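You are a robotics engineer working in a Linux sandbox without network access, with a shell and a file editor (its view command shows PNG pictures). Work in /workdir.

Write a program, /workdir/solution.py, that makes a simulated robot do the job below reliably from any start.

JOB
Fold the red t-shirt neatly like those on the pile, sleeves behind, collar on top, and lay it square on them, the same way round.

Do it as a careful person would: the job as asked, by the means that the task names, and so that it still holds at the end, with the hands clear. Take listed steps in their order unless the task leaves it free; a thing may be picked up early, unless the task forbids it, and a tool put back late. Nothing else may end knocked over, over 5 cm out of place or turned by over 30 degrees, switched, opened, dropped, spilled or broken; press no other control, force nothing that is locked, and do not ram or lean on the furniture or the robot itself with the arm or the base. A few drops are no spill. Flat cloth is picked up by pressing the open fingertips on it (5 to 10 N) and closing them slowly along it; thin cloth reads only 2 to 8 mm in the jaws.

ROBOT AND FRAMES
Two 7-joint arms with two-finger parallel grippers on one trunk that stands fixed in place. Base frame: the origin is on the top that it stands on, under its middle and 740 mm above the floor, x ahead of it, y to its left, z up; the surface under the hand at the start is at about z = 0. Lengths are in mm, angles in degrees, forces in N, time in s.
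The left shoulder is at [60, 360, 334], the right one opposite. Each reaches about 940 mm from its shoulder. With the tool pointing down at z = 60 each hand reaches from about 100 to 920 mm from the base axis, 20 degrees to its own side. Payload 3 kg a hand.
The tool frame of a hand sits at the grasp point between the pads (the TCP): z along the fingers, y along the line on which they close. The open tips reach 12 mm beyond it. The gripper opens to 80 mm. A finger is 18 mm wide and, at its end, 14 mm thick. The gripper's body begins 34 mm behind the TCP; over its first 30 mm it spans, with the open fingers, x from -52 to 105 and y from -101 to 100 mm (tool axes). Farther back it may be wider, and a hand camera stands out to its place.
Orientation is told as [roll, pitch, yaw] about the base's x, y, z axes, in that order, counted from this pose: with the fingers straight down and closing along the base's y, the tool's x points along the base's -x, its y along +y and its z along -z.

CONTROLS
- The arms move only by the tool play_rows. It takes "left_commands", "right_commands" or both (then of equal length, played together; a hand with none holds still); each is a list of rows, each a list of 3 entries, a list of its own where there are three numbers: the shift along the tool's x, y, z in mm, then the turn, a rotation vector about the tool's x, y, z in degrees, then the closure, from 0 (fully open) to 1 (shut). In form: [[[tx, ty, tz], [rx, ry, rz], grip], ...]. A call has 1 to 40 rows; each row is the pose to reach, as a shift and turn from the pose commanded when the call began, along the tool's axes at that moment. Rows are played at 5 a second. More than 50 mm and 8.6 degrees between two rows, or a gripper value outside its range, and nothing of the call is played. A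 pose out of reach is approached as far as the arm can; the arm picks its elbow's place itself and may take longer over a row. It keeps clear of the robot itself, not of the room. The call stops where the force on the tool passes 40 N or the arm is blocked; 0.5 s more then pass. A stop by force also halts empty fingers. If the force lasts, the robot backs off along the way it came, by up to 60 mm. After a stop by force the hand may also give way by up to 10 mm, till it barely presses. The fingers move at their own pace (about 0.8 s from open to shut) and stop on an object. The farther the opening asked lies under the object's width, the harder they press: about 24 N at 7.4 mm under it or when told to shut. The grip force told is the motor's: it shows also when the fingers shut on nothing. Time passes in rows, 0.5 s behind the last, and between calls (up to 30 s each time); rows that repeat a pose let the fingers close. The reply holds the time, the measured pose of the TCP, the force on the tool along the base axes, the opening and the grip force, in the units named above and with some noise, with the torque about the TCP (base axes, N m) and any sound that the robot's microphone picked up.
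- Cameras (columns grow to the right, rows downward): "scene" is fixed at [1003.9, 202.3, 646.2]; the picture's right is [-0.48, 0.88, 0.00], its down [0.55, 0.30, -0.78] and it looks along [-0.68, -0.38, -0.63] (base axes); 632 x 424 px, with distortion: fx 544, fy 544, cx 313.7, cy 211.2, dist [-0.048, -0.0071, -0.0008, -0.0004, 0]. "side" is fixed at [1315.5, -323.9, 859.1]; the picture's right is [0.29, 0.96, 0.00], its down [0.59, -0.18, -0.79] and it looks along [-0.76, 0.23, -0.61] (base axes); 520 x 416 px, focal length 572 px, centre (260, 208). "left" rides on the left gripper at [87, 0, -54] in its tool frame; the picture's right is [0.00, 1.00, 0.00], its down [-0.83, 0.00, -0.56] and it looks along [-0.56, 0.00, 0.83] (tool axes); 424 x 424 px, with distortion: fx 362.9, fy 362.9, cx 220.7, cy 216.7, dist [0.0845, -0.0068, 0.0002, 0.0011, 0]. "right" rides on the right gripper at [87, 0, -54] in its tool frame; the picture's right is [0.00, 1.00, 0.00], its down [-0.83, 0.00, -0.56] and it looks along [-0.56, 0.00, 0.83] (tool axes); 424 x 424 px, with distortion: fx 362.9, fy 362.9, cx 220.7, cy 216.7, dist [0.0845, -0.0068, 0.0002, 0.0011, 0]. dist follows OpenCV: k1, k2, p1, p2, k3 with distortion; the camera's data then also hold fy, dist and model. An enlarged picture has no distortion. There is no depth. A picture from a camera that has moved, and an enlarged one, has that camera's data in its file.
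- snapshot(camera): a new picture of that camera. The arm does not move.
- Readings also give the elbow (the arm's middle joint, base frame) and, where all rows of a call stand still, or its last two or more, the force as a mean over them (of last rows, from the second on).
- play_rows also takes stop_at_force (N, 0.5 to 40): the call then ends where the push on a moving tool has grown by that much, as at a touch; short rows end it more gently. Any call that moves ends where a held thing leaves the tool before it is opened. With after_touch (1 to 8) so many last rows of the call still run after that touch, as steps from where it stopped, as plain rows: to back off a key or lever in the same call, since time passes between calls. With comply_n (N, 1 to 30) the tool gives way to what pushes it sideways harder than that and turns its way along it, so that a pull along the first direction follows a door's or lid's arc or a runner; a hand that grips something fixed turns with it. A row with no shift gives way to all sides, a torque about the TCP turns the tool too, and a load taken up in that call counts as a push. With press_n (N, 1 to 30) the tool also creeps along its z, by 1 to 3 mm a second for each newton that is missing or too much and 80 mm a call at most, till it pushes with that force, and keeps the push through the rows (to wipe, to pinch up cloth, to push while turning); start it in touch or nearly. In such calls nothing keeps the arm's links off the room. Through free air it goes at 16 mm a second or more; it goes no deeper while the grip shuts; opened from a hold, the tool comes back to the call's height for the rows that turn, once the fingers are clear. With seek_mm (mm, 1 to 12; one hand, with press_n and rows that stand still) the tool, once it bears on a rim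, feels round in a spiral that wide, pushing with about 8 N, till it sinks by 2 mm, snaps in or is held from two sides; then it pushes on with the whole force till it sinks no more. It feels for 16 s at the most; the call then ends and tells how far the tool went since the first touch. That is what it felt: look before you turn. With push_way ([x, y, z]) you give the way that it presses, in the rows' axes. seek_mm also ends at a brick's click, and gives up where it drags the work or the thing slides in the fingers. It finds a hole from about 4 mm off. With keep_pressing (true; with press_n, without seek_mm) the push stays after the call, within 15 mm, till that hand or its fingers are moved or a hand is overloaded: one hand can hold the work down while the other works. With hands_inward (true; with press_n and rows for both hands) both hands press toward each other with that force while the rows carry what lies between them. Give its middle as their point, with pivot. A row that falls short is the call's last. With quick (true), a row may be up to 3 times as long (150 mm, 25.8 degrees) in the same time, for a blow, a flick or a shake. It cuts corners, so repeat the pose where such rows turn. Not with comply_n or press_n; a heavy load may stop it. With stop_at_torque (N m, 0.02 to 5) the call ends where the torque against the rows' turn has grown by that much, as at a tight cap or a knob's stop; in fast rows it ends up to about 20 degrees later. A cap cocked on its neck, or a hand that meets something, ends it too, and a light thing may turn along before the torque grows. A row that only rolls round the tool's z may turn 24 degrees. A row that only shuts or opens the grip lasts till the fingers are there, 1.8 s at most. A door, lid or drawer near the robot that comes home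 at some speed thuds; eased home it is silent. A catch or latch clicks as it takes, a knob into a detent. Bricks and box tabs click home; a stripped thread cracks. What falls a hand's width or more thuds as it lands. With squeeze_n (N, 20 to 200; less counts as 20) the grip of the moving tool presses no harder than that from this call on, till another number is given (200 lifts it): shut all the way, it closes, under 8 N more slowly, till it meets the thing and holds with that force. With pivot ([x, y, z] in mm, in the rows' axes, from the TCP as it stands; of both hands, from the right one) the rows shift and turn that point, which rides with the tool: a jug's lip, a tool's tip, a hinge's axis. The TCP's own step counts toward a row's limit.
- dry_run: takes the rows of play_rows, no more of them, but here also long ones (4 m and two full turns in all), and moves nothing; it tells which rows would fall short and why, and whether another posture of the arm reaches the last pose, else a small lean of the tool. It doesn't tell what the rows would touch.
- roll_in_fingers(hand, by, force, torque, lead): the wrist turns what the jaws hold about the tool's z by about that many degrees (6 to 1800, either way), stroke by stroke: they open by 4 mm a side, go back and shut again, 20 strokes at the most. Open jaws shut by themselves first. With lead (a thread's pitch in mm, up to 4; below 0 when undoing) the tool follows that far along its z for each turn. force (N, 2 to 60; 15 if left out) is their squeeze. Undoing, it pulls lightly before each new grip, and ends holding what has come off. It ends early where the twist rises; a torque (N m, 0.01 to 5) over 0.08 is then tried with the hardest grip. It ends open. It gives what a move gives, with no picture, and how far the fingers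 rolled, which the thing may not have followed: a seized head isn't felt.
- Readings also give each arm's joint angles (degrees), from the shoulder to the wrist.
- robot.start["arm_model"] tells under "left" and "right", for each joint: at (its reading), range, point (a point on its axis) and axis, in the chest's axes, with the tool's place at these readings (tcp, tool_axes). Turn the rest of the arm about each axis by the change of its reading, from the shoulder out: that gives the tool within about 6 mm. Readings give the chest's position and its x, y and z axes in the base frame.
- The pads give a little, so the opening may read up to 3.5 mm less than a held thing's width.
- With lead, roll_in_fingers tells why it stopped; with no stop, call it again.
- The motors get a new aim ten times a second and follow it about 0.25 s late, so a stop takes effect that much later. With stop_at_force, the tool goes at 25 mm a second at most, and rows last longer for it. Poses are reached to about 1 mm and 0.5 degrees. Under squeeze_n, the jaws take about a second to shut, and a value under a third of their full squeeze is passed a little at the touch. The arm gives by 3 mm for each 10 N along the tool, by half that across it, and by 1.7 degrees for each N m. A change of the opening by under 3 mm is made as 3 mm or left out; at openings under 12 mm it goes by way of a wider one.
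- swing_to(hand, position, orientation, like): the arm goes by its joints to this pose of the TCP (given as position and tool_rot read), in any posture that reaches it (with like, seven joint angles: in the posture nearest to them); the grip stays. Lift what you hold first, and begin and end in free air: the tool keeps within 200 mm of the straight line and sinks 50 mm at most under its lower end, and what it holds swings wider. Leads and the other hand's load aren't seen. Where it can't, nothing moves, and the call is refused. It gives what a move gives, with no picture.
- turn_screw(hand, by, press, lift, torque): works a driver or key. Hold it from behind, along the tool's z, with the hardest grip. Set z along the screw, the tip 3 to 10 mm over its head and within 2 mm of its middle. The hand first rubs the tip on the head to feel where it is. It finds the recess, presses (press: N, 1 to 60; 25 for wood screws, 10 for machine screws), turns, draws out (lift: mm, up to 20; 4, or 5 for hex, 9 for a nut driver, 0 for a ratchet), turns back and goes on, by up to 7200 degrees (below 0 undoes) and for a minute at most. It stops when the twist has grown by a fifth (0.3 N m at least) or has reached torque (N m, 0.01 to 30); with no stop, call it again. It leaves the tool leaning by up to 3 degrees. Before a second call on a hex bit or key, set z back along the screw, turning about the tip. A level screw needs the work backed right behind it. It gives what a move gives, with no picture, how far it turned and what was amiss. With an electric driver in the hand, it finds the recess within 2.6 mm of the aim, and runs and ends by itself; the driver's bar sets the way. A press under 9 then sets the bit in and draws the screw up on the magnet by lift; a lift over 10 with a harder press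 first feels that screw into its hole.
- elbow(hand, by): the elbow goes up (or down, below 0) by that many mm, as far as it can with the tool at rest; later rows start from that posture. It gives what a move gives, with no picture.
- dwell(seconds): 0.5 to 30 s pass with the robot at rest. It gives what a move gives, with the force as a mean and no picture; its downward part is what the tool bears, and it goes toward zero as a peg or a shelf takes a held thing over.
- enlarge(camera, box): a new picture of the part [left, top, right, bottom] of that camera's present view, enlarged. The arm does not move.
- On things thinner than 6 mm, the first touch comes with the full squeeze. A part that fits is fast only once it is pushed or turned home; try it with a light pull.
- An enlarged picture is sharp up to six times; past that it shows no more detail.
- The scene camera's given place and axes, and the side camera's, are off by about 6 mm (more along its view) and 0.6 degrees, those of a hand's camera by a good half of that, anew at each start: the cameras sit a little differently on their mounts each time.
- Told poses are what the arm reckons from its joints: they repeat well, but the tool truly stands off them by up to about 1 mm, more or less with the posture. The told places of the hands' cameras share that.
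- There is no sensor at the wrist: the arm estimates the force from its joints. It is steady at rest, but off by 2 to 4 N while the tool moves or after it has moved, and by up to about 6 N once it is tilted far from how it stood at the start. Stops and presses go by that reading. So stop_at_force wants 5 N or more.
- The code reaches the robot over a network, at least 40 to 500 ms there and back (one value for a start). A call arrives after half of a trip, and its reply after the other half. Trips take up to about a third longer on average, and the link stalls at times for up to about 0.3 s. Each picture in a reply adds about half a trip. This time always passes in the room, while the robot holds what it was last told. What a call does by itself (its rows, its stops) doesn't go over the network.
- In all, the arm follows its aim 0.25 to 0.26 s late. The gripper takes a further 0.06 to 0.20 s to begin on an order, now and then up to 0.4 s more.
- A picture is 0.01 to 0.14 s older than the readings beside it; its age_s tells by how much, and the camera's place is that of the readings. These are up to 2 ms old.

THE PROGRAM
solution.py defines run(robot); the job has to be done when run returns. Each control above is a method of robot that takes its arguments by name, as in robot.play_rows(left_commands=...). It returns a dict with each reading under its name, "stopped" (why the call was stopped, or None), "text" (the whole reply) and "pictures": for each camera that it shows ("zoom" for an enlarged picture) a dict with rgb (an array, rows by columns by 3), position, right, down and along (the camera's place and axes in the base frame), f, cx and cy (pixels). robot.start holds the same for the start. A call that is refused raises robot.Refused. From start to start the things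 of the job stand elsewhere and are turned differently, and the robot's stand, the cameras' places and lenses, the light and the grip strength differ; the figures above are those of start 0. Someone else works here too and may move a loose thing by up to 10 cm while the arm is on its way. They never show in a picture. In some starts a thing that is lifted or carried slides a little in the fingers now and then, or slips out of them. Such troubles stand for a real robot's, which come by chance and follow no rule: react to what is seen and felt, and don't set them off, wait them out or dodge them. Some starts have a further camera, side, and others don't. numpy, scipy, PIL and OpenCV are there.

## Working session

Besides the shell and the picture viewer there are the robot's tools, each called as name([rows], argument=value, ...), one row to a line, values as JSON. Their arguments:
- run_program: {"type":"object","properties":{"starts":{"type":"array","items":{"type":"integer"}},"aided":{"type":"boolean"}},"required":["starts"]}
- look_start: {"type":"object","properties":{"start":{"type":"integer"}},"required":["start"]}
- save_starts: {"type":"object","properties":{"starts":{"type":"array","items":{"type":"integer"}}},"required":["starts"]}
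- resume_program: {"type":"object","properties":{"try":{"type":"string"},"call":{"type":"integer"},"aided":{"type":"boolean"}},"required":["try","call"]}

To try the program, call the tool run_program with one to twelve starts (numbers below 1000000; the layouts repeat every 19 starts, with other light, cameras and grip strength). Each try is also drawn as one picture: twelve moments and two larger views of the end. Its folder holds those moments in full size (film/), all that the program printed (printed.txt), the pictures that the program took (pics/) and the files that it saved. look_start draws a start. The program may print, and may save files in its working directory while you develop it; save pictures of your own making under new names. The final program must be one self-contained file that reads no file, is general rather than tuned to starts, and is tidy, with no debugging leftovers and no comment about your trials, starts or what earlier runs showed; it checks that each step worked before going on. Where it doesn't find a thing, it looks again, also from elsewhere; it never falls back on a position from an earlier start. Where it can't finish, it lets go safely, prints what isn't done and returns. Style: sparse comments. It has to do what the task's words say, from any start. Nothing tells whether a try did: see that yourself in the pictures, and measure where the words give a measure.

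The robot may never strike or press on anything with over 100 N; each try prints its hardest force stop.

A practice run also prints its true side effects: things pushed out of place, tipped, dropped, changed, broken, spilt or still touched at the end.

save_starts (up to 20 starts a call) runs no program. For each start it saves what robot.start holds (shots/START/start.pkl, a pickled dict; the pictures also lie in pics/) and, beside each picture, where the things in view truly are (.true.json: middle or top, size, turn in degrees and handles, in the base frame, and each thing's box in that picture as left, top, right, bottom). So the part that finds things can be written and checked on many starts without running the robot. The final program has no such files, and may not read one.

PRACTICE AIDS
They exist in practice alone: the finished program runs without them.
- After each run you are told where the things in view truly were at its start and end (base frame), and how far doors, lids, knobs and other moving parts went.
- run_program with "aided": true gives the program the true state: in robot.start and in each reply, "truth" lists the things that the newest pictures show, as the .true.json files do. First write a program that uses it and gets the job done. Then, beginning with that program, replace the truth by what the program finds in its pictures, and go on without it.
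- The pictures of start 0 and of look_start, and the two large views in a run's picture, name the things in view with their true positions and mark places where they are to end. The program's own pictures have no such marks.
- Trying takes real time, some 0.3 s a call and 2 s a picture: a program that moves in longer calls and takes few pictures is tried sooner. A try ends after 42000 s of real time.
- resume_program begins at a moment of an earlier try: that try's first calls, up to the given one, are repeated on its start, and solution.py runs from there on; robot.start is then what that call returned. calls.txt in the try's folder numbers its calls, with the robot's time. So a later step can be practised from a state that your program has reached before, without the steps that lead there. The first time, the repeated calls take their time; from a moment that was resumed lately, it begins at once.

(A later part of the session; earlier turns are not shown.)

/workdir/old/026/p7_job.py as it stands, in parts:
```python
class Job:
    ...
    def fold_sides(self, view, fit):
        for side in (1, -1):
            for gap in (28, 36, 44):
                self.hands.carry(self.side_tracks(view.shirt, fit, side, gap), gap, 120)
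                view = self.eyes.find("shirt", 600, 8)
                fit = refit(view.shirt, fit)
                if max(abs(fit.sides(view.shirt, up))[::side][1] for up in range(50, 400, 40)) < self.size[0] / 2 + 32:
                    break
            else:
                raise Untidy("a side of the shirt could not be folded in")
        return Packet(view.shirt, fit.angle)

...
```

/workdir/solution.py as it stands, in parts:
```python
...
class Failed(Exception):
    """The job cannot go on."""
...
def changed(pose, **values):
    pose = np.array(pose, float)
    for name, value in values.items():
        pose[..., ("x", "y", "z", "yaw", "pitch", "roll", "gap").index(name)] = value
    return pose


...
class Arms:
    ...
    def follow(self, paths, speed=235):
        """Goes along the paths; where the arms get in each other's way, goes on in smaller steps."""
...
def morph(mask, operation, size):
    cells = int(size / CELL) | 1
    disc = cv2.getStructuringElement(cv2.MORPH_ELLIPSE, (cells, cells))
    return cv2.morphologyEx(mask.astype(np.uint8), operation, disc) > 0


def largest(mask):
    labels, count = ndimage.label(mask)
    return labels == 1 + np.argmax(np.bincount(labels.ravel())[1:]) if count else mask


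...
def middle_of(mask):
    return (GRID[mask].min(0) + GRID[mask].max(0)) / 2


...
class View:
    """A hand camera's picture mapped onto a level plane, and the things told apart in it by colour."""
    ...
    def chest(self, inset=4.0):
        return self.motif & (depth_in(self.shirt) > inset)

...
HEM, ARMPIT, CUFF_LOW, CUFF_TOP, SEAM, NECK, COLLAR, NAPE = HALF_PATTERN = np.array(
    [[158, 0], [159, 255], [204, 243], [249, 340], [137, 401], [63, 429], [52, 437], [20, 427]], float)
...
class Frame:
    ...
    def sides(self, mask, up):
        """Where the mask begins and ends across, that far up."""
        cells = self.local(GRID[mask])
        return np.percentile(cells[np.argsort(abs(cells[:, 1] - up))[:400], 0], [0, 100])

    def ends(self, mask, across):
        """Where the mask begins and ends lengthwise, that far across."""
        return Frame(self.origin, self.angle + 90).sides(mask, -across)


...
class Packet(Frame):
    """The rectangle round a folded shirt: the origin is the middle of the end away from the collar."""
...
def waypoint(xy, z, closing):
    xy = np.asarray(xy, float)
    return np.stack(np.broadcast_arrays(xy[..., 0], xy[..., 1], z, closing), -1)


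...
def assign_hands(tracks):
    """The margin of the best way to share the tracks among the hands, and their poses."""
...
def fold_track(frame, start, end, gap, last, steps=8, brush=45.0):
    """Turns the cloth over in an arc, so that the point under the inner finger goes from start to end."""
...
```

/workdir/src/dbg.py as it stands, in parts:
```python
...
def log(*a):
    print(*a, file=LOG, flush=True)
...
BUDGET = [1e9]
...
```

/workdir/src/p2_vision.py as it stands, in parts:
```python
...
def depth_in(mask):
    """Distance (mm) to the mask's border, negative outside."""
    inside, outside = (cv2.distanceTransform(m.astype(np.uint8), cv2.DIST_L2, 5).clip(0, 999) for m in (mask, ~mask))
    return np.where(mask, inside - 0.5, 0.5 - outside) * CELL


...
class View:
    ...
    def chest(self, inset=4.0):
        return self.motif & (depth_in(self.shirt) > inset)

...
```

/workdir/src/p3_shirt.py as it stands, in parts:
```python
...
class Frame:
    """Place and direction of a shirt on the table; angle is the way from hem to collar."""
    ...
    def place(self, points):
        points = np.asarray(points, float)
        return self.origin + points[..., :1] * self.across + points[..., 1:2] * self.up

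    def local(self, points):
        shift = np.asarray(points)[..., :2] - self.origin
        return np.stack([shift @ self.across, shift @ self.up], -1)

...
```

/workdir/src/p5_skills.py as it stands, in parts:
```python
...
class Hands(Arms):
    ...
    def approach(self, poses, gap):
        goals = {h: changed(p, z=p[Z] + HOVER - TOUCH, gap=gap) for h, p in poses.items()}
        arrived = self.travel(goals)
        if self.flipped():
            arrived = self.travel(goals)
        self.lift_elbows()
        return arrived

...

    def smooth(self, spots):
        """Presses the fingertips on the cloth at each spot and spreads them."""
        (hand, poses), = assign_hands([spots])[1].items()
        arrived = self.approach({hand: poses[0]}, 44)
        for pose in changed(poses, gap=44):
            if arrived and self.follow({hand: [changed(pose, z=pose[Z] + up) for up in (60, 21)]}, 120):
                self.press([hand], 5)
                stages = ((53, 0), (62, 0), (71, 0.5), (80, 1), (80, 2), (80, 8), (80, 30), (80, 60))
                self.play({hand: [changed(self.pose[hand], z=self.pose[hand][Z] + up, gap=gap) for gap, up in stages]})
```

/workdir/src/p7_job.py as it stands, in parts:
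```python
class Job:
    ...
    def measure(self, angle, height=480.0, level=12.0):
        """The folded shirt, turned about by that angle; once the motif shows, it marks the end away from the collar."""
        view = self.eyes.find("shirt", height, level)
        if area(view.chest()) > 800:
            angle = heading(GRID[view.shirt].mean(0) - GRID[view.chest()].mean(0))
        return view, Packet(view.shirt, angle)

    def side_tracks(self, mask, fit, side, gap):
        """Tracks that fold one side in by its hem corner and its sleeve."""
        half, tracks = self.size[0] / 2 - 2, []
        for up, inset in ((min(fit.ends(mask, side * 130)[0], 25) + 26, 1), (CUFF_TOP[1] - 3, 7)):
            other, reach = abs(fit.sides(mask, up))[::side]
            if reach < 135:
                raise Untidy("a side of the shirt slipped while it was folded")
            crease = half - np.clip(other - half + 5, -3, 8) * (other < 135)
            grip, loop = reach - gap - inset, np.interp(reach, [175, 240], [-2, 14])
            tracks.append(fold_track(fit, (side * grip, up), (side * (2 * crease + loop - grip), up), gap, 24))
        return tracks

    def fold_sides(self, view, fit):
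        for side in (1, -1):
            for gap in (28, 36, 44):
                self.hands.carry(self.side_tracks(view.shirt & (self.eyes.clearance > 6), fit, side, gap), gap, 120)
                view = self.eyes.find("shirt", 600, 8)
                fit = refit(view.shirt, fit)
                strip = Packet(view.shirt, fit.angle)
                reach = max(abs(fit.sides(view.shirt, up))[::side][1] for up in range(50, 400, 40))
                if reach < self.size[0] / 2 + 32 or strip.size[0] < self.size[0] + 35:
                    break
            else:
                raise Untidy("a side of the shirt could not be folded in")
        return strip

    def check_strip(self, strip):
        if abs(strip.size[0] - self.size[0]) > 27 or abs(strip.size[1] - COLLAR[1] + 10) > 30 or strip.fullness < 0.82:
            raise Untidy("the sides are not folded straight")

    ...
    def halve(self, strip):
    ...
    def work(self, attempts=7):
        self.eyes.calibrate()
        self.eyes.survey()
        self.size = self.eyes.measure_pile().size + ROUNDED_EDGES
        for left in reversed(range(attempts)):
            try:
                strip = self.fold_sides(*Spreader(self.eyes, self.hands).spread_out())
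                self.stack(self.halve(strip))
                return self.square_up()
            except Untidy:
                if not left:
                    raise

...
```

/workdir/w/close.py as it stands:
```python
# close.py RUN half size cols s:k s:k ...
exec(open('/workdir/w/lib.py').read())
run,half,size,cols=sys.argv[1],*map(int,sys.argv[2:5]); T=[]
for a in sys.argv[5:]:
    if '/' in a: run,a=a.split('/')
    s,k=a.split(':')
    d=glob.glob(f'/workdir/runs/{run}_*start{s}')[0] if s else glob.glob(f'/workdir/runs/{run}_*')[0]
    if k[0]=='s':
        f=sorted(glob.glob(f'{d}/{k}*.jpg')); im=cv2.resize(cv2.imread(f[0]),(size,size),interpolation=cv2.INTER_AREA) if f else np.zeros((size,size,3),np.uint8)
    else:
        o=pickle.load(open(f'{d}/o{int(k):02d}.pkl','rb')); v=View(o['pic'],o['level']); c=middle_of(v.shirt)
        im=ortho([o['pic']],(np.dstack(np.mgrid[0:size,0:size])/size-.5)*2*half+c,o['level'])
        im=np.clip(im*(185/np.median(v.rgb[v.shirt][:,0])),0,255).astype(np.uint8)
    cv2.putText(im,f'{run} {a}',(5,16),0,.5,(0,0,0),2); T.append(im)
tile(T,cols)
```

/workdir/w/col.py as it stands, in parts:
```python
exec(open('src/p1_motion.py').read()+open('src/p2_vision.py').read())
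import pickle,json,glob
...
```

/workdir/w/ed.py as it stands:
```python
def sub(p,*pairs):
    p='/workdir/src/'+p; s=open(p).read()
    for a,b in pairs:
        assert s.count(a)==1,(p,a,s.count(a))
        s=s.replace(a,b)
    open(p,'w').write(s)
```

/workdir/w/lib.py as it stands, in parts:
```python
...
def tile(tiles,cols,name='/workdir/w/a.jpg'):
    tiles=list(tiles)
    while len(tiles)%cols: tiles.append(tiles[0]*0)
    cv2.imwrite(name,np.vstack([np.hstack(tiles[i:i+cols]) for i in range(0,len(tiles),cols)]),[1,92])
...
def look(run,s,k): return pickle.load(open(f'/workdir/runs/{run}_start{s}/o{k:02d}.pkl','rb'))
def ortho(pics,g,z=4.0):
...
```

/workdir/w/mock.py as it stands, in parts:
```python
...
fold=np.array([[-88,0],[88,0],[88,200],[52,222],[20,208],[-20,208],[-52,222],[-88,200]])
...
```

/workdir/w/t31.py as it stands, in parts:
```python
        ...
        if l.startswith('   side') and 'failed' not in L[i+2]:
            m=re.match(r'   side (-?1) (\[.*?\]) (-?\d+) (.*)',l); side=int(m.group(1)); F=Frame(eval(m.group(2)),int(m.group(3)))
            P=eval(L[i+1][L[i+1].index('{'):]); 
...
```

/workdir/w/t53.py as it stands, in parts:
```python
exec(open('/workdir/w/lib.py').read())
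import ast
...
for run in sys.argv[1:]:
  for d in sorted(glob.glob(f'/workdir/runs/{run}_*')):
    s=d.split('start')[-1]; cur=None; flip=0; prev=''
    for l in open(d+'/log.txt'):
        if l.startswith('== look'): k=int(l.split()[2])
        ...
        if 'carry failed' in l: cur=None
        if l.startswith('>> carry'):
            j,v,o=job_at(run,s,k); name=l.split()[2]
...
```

```bash
cd /workdir; python w/lays.py 027 2>&1 | grep "^hem" | cut -c1-150; python w/close.py 027 290 380 5 117:11 121:11 123:11 118:30 114:11 114:17 132:10 124:23 116:19 123:30 115:12 124:11 116:12 116:14 132:25
```

```text
hem 027/114:11 0.48 1 77 turn 3 span 278 room 20 side hemcov width -> hem
hem 027/114:13 0.44 16 75 turn 3 span 278 room 18 cuff -> shou
hem 027/114:17 0.49 -1 37 turn 0 span 278 room 25 side shoulder topcov width cuff -> hem
hem 027/114:19 0.39 0 27 turn -2 span 276 room 26 cuff -> fold
hem 027/114:30 0.39 13 26 turn 1 span 276 room 20 side width -> hem
hem 027/114:32 0.44 5 25 turn -1 span 276 room 25 -> fold
hem 027/115:12 0.47 1 43 turn -1 span 277 room 24 -> fold
hem 027/116:12 0.26 12 18 turn 1 span 272 room -3 side shoulder hemcov topcov beyond width cuff -> hem
hem 027/116:14 0.27 15 20 turn -1 span 276 room 10 side shoulder hemcov topcov width cuff -> corn
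hem 027/116:19 0.43 -2 16 turn 0 span 276 room 2 shoulder hemcov topcov cuff -> hem
hem 027/116:21 0.35 1 73 turn 0 span 276 room -17 hemcov width -> shou
hem 027/116:24 0.51 3 30 turn -1 span 272 room 2 -> fold
hem 027/117:11 0.65 42 32 turn 8 span 276 room 19 width -> hem
hem 027/117:13 0.63 20 23 turn -3 span 276 room 22 -> fold
hem 027/118:13 0.5 1 38 turn -1 span 277 room 24 -> fold
hem 027/118:30 0.37 0 53 turn -1 span 276 room 22 hemcov -> hem
hem 027/118:32 0.55 1 44 turn 0 span 278 room 23 -> fold
hem 027/121:11 0.64 -7 33 turn 3 span 277 room 23 cuff -> hem
hem 027/121:13 0.64 2 28 turn 4 span 275 room 27 -> fold
hem 027/121:24 0.49 -1 35 turn 0 span 276 room 24 -> fold
hem 027/122:11 0.47 0 38 turn 3 span 278 room 24 -> fold
hem 027/123:11 0.49 -2 34 turn -1 span 276 room 24 side -> hem
hem 027/123:13 0.66 2 31 turn -1 span 276 room 25 -> fold
hem 027/123:30 0.35 5 49 turn -2 span 269 room 20 side beyond -> hem
hem 027/123:32 0.56 10 26 turn 4 span 274 room 17 -> fold
hem 027/124:11 0.55 5 37 turn -2 span 263 room 6 -> fold
hem 027/124:23 0.32 11 25 turn 2 span 272 room 6 side shoulder hemcov topcov cuff -> hem
hem 027/124:25 0.4 9 55 turn -5 span 276 room 3 hemcov cuff -> shou
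hem 027/124:28 0.49 8 23 turn -3 span 277 room 17 -> fold
hem 027/127:11 0.62 -6 21 turn 0 span 278 room 21 -> fold
hem 027/127:22 0.51 -11 51 turn -5 span 262 room 22 side -> fold
hem 027/129:11 0.48 -2 28 turn -1 span 286 room 24 -> fold
hem 027/132:10 0.45 -5 32 turn 0 span 274 room -4 shoulder cuff -> hem
hem 027/132:12 0.48 7 44 turn -3 span 276 room 3 cuff -> fold
hem 027/132:25 0.26 -4 19 turn 2 span 276 room -4 side shoulder hemcov topcov width cuff -> hem
hem 027/132:27 0.29 6 21 turn 0 span 276 room -9 side shoulder hemcov topcov width cuff -> corn
```

View /workdir/w/a.jpg

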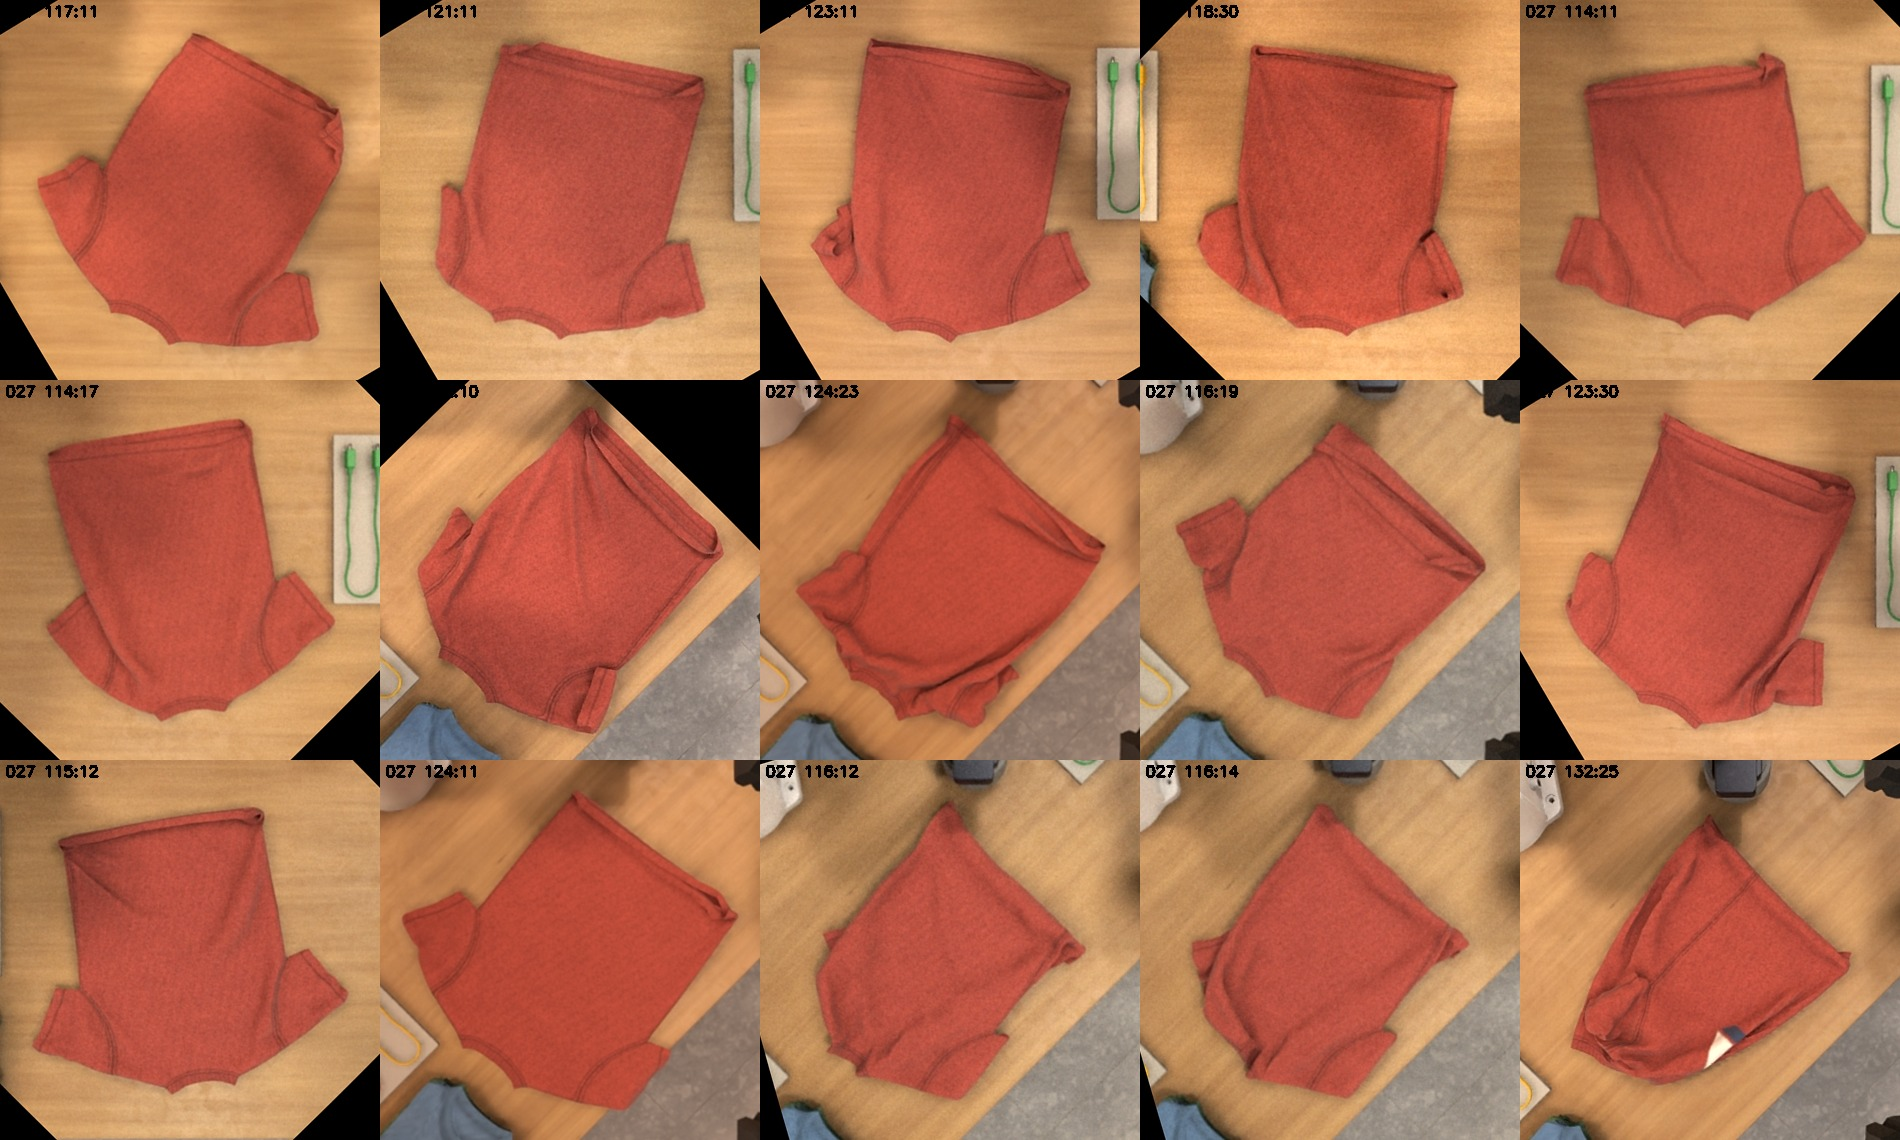

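```bash
cd /workdir
cat > w/t54.py <<'E'
exec(open('/workdir/w/lib.py').read())
import ast
R=[]
for run in sys.argv[1:]:
  for d in sorted(glob.glob(f'/workdir/runs/{run}_*')):
    s=d.split('start')[-1]; cur=None
    for l in open(d+'/log.txt'):
        if l.startswith('== look'): k=int(l.split()[2])
        if l.startswith(('   side','   strip')) and cur: R.append((*cur,k)); cur=None
        m=re.match(r'   side (-?1) (\[.*?\]) (-?\d+) (.*)',l)
        if m:
            side=int(m[1]); f=Frame(ast.literal_eval(m[2]),float(m[3])); reach=abs(ast.literal_eval(m[4])[3][side>0])
        if l.startswith('>> carry'):
            name=l.split()[2]; P=ast.literal_eval(l[l.index('{'):])
        if re.match(r' #\d+ carry n',l) and name=='fold_sides':
            h=max(P,key=lambda h:f.local(P[h][0][:2])[1]); w=float(re.search(h+r'\[.*?\] z\S+ w(\S+)',l)[1])
            cur=(reach>215,w,reach,run,s,side,f,k)
T=[]
for op,w,reach,run,s,side,f,k0,k in sorted(R,key=lambda r:r[:3]):
    if op: continue
    ims=[]
    for kk in (k0,k):
        o=look(run,s,kk); y,x=np.mgrid[450:210:-1.6,-30:230:1.6]
        im=ortho([o['pic']],f.place(np.dstack([side*x,y])),8); ims.append(im)
    im=np.vstack(ims); im=np.clip(im*(190/np.median(im[20:130,5:40,2])),0,255).astype(np.uint8)
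    cv2.putText(im,f'{s}:{k0} r{reach} w{w}',(2,12),0,.42,(0,0,0),1); T.append(im)
print(len(T)); tile(T,12)
E
python w/t54.py 026 027
```

```text
46
```

View /workdir/w/a.jpg

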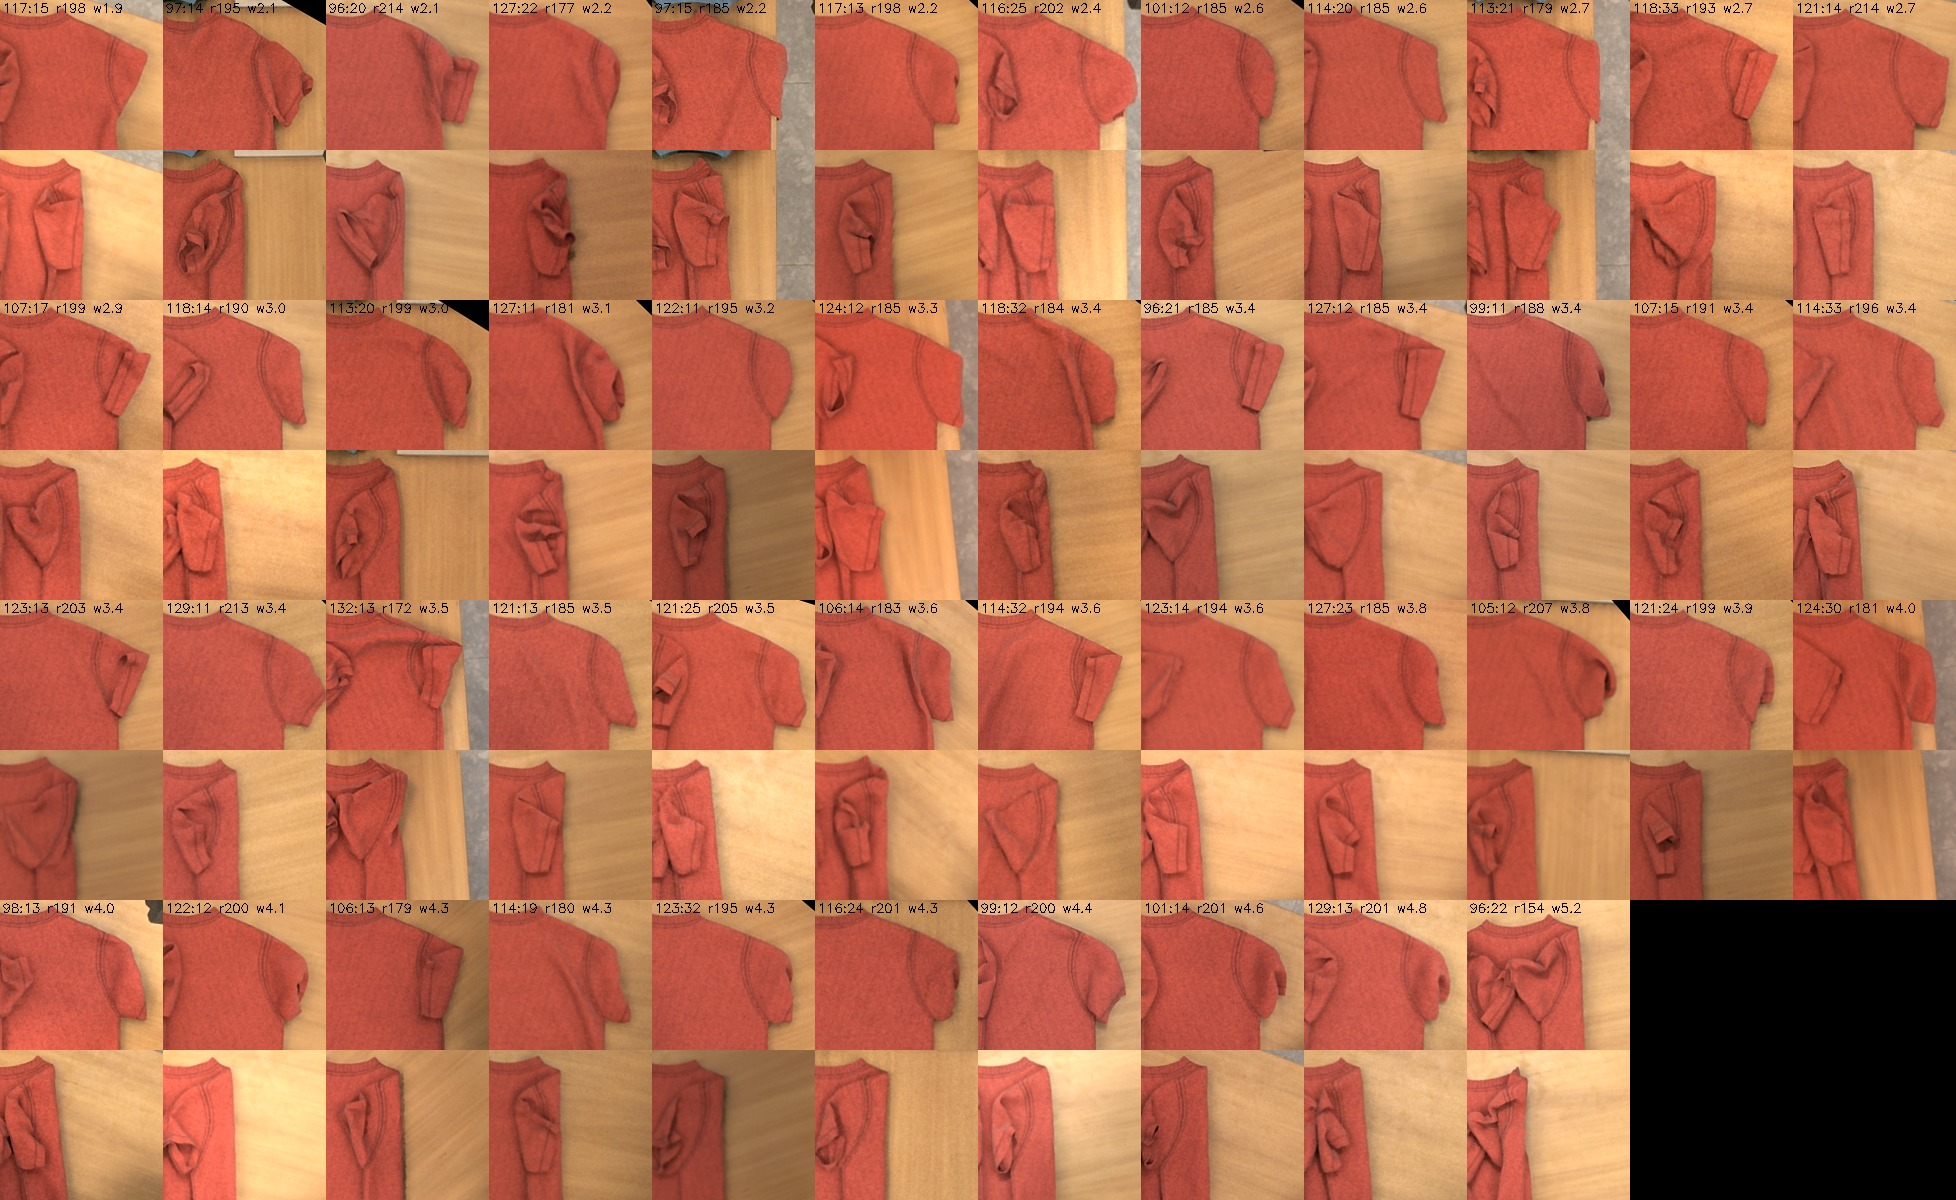

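```bash
cd /workdir; cat w/t31.py; python w/t31.py 027; python w/close.py 027 150 460 4 132:15 132:s15 127:25 127:s25 118:35 118:s35 123:16 121:27
```

```text
exec(open('/workdir/w/lib.py').read())
rows=[]
for d in sorted(glob.glob(f'/workdir/runs/{sys.argv[1]}_*')):
    s=d.split('start')[-1]
    L=[l for l in open(d+'/log.txt') if not l.startswith(' #')]
    for i,l in enumerate(L):
        if l.startswith('== look'): k=int(l.split()[2])
        if l.startswith('   side') and 'failed' not in L[i+2]:
            m=re.match(r'   side (-?1) (\[.*?\]) (-?\d+) (.*)',l); side=int(m.group(1)); F=Frame(eval(m.group(2)),int(m.group(3)))
            P=eval(L[i+1][L[i+1].index('{'):]); 
            j=i+2
            while L[j+1].startswith('== look'): j+=1
            k2=int(L[j].split()[2])
            a,b=(View(look(sys.argv[1],s,q)['pic'],8).shirt for q in (k,k2))
            F=Fit(Shape(a),F.origin,F.angle); G=refit(b,F)
            out=[]
            for p in sorted(P.values(),key=lambda p:F.local(np.array(p[0]))[1]):
                st,en=F.local(np.array(p)); up=st[1]
                reach=abs(F.sides(a,up))[::side][1]
                out.append(f'up{up:4.0f} reach{reach:4.0f} start{side*st[0]:4.0f} end{side*en[0]:4.0f} -> edge(table){abs(F.sides(b,up))[::side][1]:4.0f} (fit){abs(G.sides(b,up))[::side][1]:4.0f} other moved{(abs(F.sides(b,up))[::side][0]-abs(F.sides(a,up))[::side][0]):3.0f} |')
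            print(s,k,f'{side:2d}',*out,'mid',*[round(abs(F.sides(b,y))[::side][1]) for y in (130,250,385)])
114 19  1 up  39 reach 154 start 139 end  52 -> edge(table)  87 (fit)  80 other moved -2 | up 336 reach 180 start 162 end  42 -> edge(table)  85 (fit)  81 other moved  0 | mid 92 86 86
114 20 -1 up  37 reach 157 start 142 end  60 -> edge(table)  79 (fit)  83 other moved  4 | up 336 reach 187 start 165 end  42 -> edge(table)  96 (fit)  91 other moved  2 | mid 91 97 95
114 32  1 up  34 reach 147 start 133 end  73 -> edge(table)  83 (fit)  70 other moved -6 | up 344 reach 190 start 171 end  25 -> edge(table)  92 (fit)  80 other moved -4 | mid 95 96 93
114 33 -1 up  36 reach 154 start 139 end  64 -> edge(table)  70 (fit)  57 other moved 13 | up 337 reach 196 start 175 end  33 -> edge(table)  74 (fit)  78 other moved 26 | mid 83 80 71
115 12  1 up  51 reach 152 start 137 end  54 -> edge(table)  84 (fit)  79 other moved -0 | up 336 reach 244 start 225 end  -9 -> edge(table)  90 (fit)  77 other moved -0 | mid 93 89 86
115 13 -1 up  32 reach 160 start 145 end  56 -> edge(table)  82 (fit)  79 other moved  2 | up 337 reach 243 start 222 end  -4 -> edge(table)  96 (fit)  90 other moved  1 | mid 91 87 95
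116 24  1 up  39 reach 156 start 143 end  52 -> edge(table)  75 (fit)  78 other moved -1 | up 339 reach 201 start 181 end  23 -> edge(table)  85 (fit)  79 other moved -1 | mid 82 83 87
116 25 -1 up  28 reach 151 start 136 end  62 -> edge(table) 103 (fit)  99 other moved  1 | up 332 reach 222 start 184 end  30 -> edge(table)  96 (fit)  84 other moved  4 | mid 104 99 93
117 13  1 up  26 reach 156 start 142 end  54 -> edge(table)  91 (fit)  90 other moved -2 | up 336 reach 198 start 179 end  28 -> edge(table)  92 (fit)  83 other moved  0 | mid 95 93 91
117 15 -1 up  30 reach 154 start 139 end  55 -> edge(table)  82 (fit)  70 other moved  0 | up 336 reach 198 start 178 end  33 -> edge(table) 104 (fit)  86 other moved  0 | mid 99 101 102
118 13  1 up  46 reach 158 start 144 end  51 -> edge(table)  65 (fit)  70 other moved  2 | up 338 reach 234 start 215 end  -4 -> edge(table)  89 (fit)  83 other moved  2 | mid 79 88 90
118 14 -1 up  45 reach 156 start 141 end  60 -> edge(table)  66 (fit)  51 other moved 20 | up 337 reach 190 start 169 end  36 -> edge(table)  65 (fit)  84 other moved 27 | mid 73 70 60
118 32  1 up  30 reach 153 start 138 end  56 -> edge(table)  90 (fit)  88 other moved  0 | up 337 reach 183 start 164 end  35 -> edge(table)  82 (fit)  77 other moved  2 | mid 93 89 77
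118 33 -1 up  32 reach 153 start 139 end  55 -> edge(table)  88 (fit)  97 other moved  5 | up 337 reach 193 start 171 end  34 -> edge(table) 102 (fit) 104 other moved 12 | mid 96 98 103
121 13  1 up  29 reach 157 start 144 end  52 -> edge(table)  80 (fit)  81 other moved  0 | up 336 reach 185 start 166 end  37 -> edge(table)  87 (fit)  79 other moved -1 | mid 88 88 90
121 14 -1 up  27 reach 157 start 142 end  60 -> edge(table)  85 (fit)  93 other moved  7 | up 336 reach 215 start 194 end  20 -> edge(table)  97 (fit)  96 other moved 18 | mid 93 97 96
121 24  1 up  38 reach 158 start 144 end  57 -> edge(table)  87 (fit)  90 other moved  0 | up 342 reach 190 start 172 end  18 -> edge(table)  77 (fit)  66 other moved  2 | mid 88 79 77
121 25 -1 up  30 reach 155 start 140 end  53 -> edge(table)  86 (fit)  76 other moved  4 | up 336 reach 205 start 185 end  27 -> edge(table)  71 (fit)  71 other moved 19 | mid 87 79 66
122 11  1 up  52 reach 161 start 148 end  46 -> edge(table)  84 (fit)  86 other moved  1 | up 338 reach 194 start 174 end  27 -> edge(table)  88 (fit)  91 other moved  4 | mid 91 87 90
122 12 -1 up  33 reach 156 start 141 end  50 -> edge(table)  76 (fit)  77 other moved  4 | up 336 reach 201 start 180 end  16 -> edge(table)  84 (fit)  85 other moved 12 | mid 88 85 81
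123 13  1 up  32 reach 158 start 145 end  53 -> edge(table)  88 (fit)  91 other moved  0 | up 337 reach 202 start 182 end  21 -> edge(table)  88 (fit)  88 other moved  4 | mid 92 92 95
123 14 -1 up  29 reach 153 start 138 end  50 -> edge(table)  66 (fit)  57 other moved 15 | up 337 reach 194 start 173 end  26 -> edge(table)  60 (fit)  64 other moved 26 | mid 72 66 53
123 32  1 up  41 reach 157 start 143 end  55 -> edge(table)  82 (fit)  76 other moved  0 | up 340 reach 192 start 172 end  25 -> edge(table)  80 (fit)  81 other moved  6 | mid 87 84 82
123 33 -1 up  25 reach 159 start 144 end  59 -> edge(table)  95 (fit)  78 other moved  1 | up 337 reach 242 start 221 end  -4 -> edge(table)  71 (fit)  69 other moved 32 | mid 91 82 63
124 11  1 up  48 reach 156 start 142 end  55 -> edge(table)  83 (fit)  84 other moved  1 | up 338 reach 244 start 225 end -12 -> edge(table)  96 (fit)  92 other moved -2 | mid 89 91 98
124 12 -1 up  46 reach 156 start 141 end  61 -> edge(table)  93 (fit)  86 other moved  4 | up 337 reach 203 start 164 end  25 -> edge(table)  77 (fit)  96 other moved 19 | mid 89 76 59
124 28  1 up  31 reach 160 start 147 end  47 -> edge(table)  79 (fit)  81 other moved -3 | up 337 reach 220 start 202 end  10 -> edge(table)  99 (fit)  91 other moved  0 | mid 92 96 101
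124 30 -1 up  31 reach 154 start 139 end  62 -> edge(table) 110 (fit) 104 other moved  0 | up 335 reach 194 start 161 end  30 -> edge(table)  62 (fit)  71 other moved 20 | mid 92 72 54
127 11  1 up  29 reach 157 start 144 end  54 -> edge(table)  87 (fit)  87 other moved -1 | up 337 reach 179 start 160 end  39 -> edge(table)  96 (fit)  92 other moved  2 | mid 95 96 89
127 12 -1 up  28 reach 158 start 143 end  57 -> edge(table) 102 (fit) 104 other moved -2 | up 337 reach 185 start 164 end  27 -> edge(table)  94 (fit)  94 other moved  8 | mid 100 98 96
127 22  1 up  32 reach 144 start 131 end  63 -> edge(table)  86 (fit)  82 other moved -2 | up 336 reach 177 start 156 end  42 -> edge(table)  97 (fit)  92 other moved  0 | mid 98 98 91
127 23 -1 up  31 reach 160 start 145 end  59 -> edge(table) 106 (fit) 101 other moved  2 | up 337 reach 185 start 164 end  28 -> edge(table)  83 (fit)  81 other moved  2 | mid 98 87 80
129 11  1 up  32 reach 159 start 145 end  57 -> edge(table)  97 (fit) 103 other moved -2 | up 339 reach 211 start 192 end  14 -> edge(table)  92 (fit)  82 other moved  3 | mid 96 92 89
129 13 -1 up  32 reach 155 start 139 end  41 -> edge(table)  81 (fit)  86 other moved  4 | up 337 reach 201 start 179 end  30 -> edge(table)  68 (fit)  82 other moved 18 | mid 83 76 64
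132 12  1 up  48 reach 150 start 136 end  60 -> edge(table)  62 (fit)  60 other moved -1 | up 338 reach 223 start 204 end   7 -> edge(table)  89 (fit)  92 other moved  1 | mid 74 86 90
132 13 -1 up  50 reach 157 start 142 end  61 -> edge(table)  91 (fit) 102 other moved  4 | up 337 reach 172 start 151 end  37 -> edge(table)  88 (fit)  93 other moved  3 | mid 97 97 98
```

View /workdir/w/a.jpg

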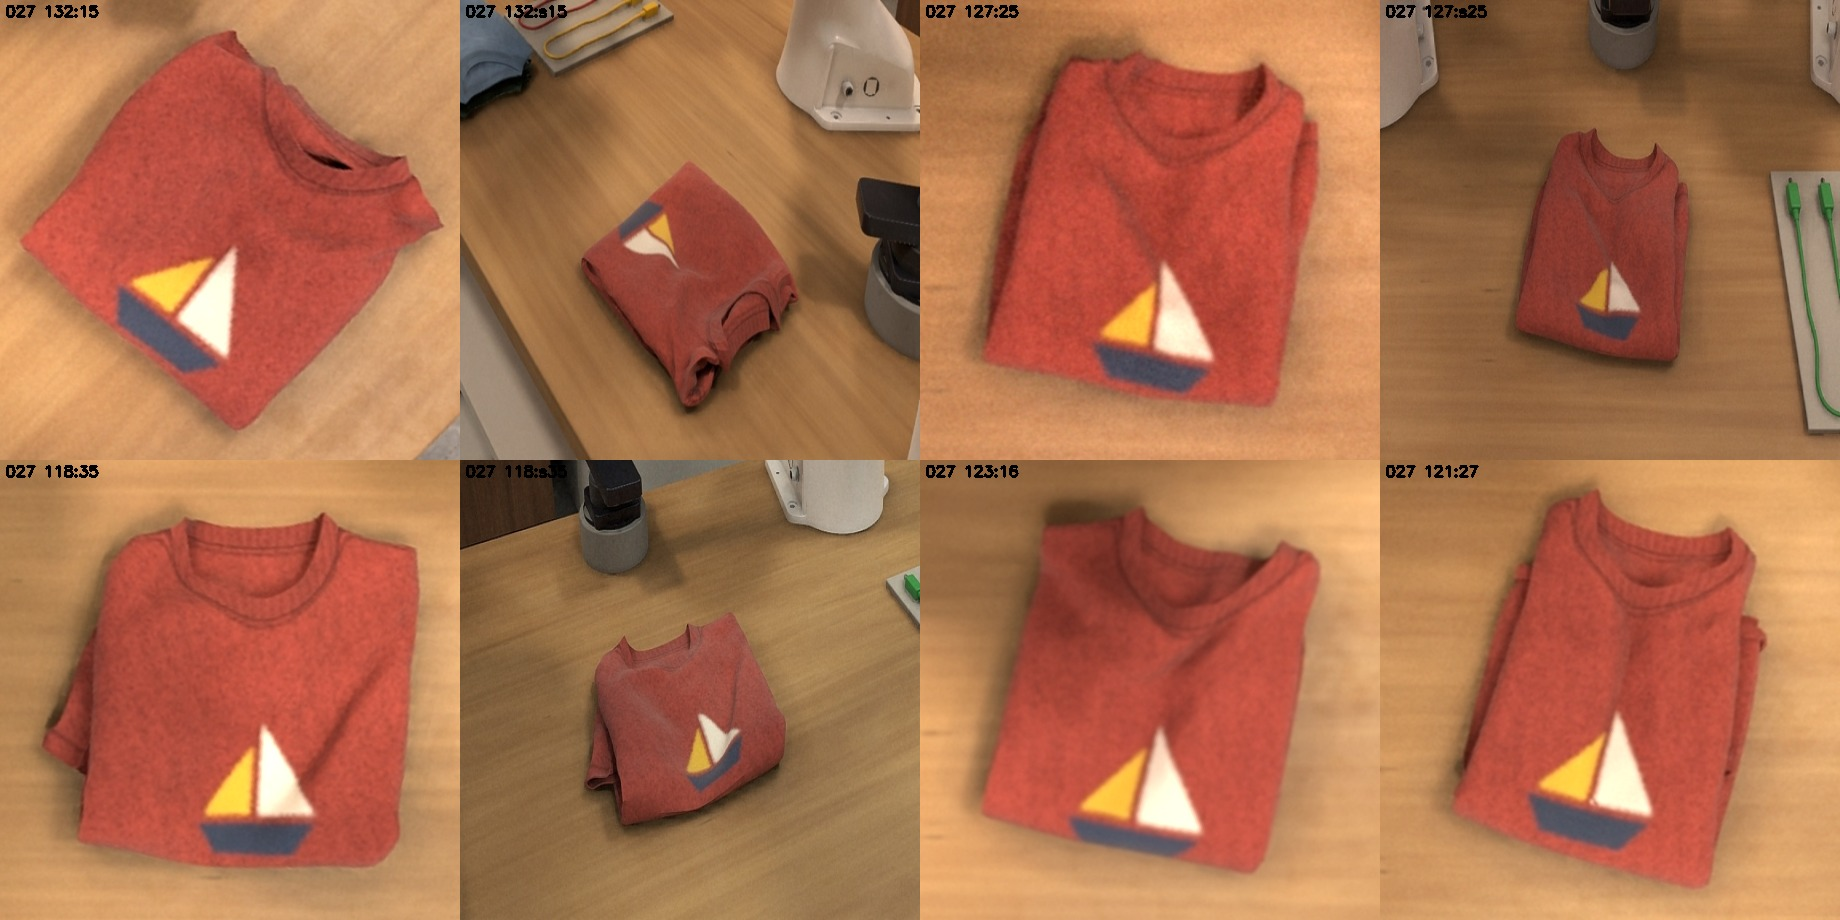

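```bash
cd /workdir; grep -a "pile" runs/027_start121/log.txt | head -5; python - <<'E'
exec(open('/workdir/w/lib.py').read())
o=look('027',121,32); v=View(o['pic'],o['level']); p=Packet(v.shirt,88); print(p.size,p.local(middle_of(v.chest())), p.local(middle_of(largest(morph(v.chest(),cv2.MORPH_CLOSE,14)))))
E
cat > /tmp/e.py <<'E'
exec(open('/workdir/w/ed.py').read())
sub('p5_skills.py',
('''    def smooth(self, spots):
''','''    def stroke(self, path):
        """Passes the fingertips over the cloth without pressing on it."""
        (hand, poses), = assign_hands([path])[1].items()
        if self.approach({hand: poses[0]}, 24):
            self.follow({hand: changed(poses, gap=24)}, 110)

    def smooth(self, spots):
'''))
sub('p7_job.py',
('''for up, inset in ((min(fit.ends(mask, side * 130)[0], 25) + 26, 1), (CUFF_TOP[1] - 3, 7)):''','''for up, outside in ((min(fit.ends(mask, side * 130)[0], 25) + 26, 15), (CUFF_TOP[1] - 3, 4)):'''),
('''grip, loop = reach - gap - inset, np.interp(reach, [175, 240], [-2, 14])''','''grip, loop = reach + outside - gap, np.interp(reach, [175, 240], [-2, 14])'''),
('''(side * (2 * crease + loop - grip), up), gap, 24))''','''(side * (2 * crease + loop - grip), up), gap, height))'''),
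('''            tracks.append(fold_track(fit''','''            height = 29 if up > ARMPIT[1] and other < 135 else 24
            tracks.append(fold_track(fit'''),
('for gap in (28, 36, 44):','for gap in (44, 50, 56):'),
('''    def check_strip(self, strip):
''','''    def tuck_cuffs(self, strip):
        """Strokes the sleeves inward, as a cuff near the edge would fall out of the next fold."""
        up = strip.size[1] - 125
        stages = [(side * x, z) for side in (1, -1) for x, z in ((125, 70), (125, 26), (80, 26), (25, 31), (15, 70))]
        self.hands.stroke(np.array([waypoint(strip.place([x, up]), z, strip.angle) for x, z in stages[1:]]))
        return self.measure(strip.angle, 600, 8)[1]

    def check_strip(self, strip):
'''),
('self.stack(self.halve(strip))','self.stack(self.halve(self.tuck_cuffs(strip)))'))
E
python /tmp/e.py; cat > src/exp.py <<'E'
BUDGET[0] = 290
class Job(Job):
    def stack(self, packet):
        raise Failed('halved ok')
E
cat src/p*.py src/dbg.py src/exp.py > solution.py; cd /tmp/m && timeout 400 python /workdir/w/mock.py 0 2>&1 | grep -v "^ *File\|^    " | tail -22 | cut -c1-200; grep stroke /tmp/000_start0/log.txt
```

```text
== look 4 pile call14 t26
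== look 28 pile call223 t630
== look 30 pile call233 t652
[182.69644732 229.12167155] [-21.32019136 100.18628175] [ 0.13138445 49.7796364 ]
== look 9 shirt call56 t124
   lay  0 0 True 3s
>> carry hem 19 {'r': [[220, -80, 14, 58, 5], [240, -124, 21, 74, 12]], 'l': [[366, 158, 14, -119, 6], [317, 145, 21, -106, 8]]}
== look 10 shirt call64 t146
== look 11 shirt call66 t148
   side 1 [244, 0] 0 [[-158, 158], [-160, 160], [-208, 208], [-248, 248], [-170, 170]]
>> carry fold_sides 29 {'l': [[270, -151, 14, 0, 0], [270, -41, 24, 0, 0]], 'r': [[581, -230, 14, 0, 0], [581, 22, 24, 0, 0]]}
== look 12 shirt call74 t172
   side -1 [245, -1] 0 [[-157, 89], [-159, 89], [-207, 89], [-247, 89], [-170, 90]]
>> carry fold_sides 26 {'r': [[272, 149, 14, 180, 0], [272, 25, 24, 180, 0]], 'l': [[581, 228, 14, -180, 0], [582, -37, 29, -180, 0]]}
== look 13 shirt call83 t201
== look 14 shirt call88 t217
   measured [463, 0] 0 [182, 435] 0.969 bulge 2 True 0.0 [[-90, 90], [-90, 88], [-90, 88], [-90, 88]]
   strip [463, 0] 0 [182, 435] 0.969 [[-90, 90], [-90, 88], [-90, 88], [-90, 88], [-90, 88]]
>> carry halve 22 {'l': [[646, 73, 14, -90, -4], [270, 76, 33, -93, 5]], 'r': [[648, -71, 14, 90, -4], [268, -74, 33, 90, -4]]}
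== look 15 shirt call96 t239
   measured [355, 0] 0 [174, 221] 0.953 bulge 0 True 2388.0 [[-86, 86], [-86, 86], [-86, 86], [-86, 86]]
 !! Traceback (most recent call last):
Failed: halved ok

 #99 travel n16 R30 t242.8 l[430, 500] z260.0 w80.0 F0 r[430, -500] z260.0 w80.0 F0 
Not done: the red shirt does not lie neatly folded on the pile (halved ok).
 #85 stroke n27 R28 t212.8 r[555, 16] z70.0 w24.000000000000004 F0 
```

```bash
cd /workdir; cat > /tmp/e.py <<'E'
exec(open('/workdir/w/ed.py').read())
sub('p2_vision.py',('return self.motif & (depth_in(self.shirt) > inset)','return largest(morph(self.motif & (depth_in(self.shirt) > inset), cv2.MORPH_CLOSE, 14))'))
sub('p7_job.py',
('self.side_tracks(view.shirt & (self.eyes.clearance > 6), fit','self.side_tracks(view.shirt, fit'),
('other, reach = abs(fit.sides(mask, up))[::side]','other, reach = abs(fit.sides(mask & (self.eyes.clearance > outside + 6), up))[::side]'))
E
python /tmp/e.py; cat src/p*.py src/dbg.py src/exp.py > solution.py; cd /tmp/m && timeout 400 python /workdir/w/mock.py 0 2>&1 | tail -3 | cut -c1-200; cd /workdir; mkdir -p old/028; cp src/*.py old/028
```

```text
 #99 travel n16 R23 t242.8 l[430, 500] z260.0 w80.0 F0 r[430, -500] z260.0 w80.0 F0 
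Not done: the red shirt does not lie neatly folded on the pile (halved ok).
```

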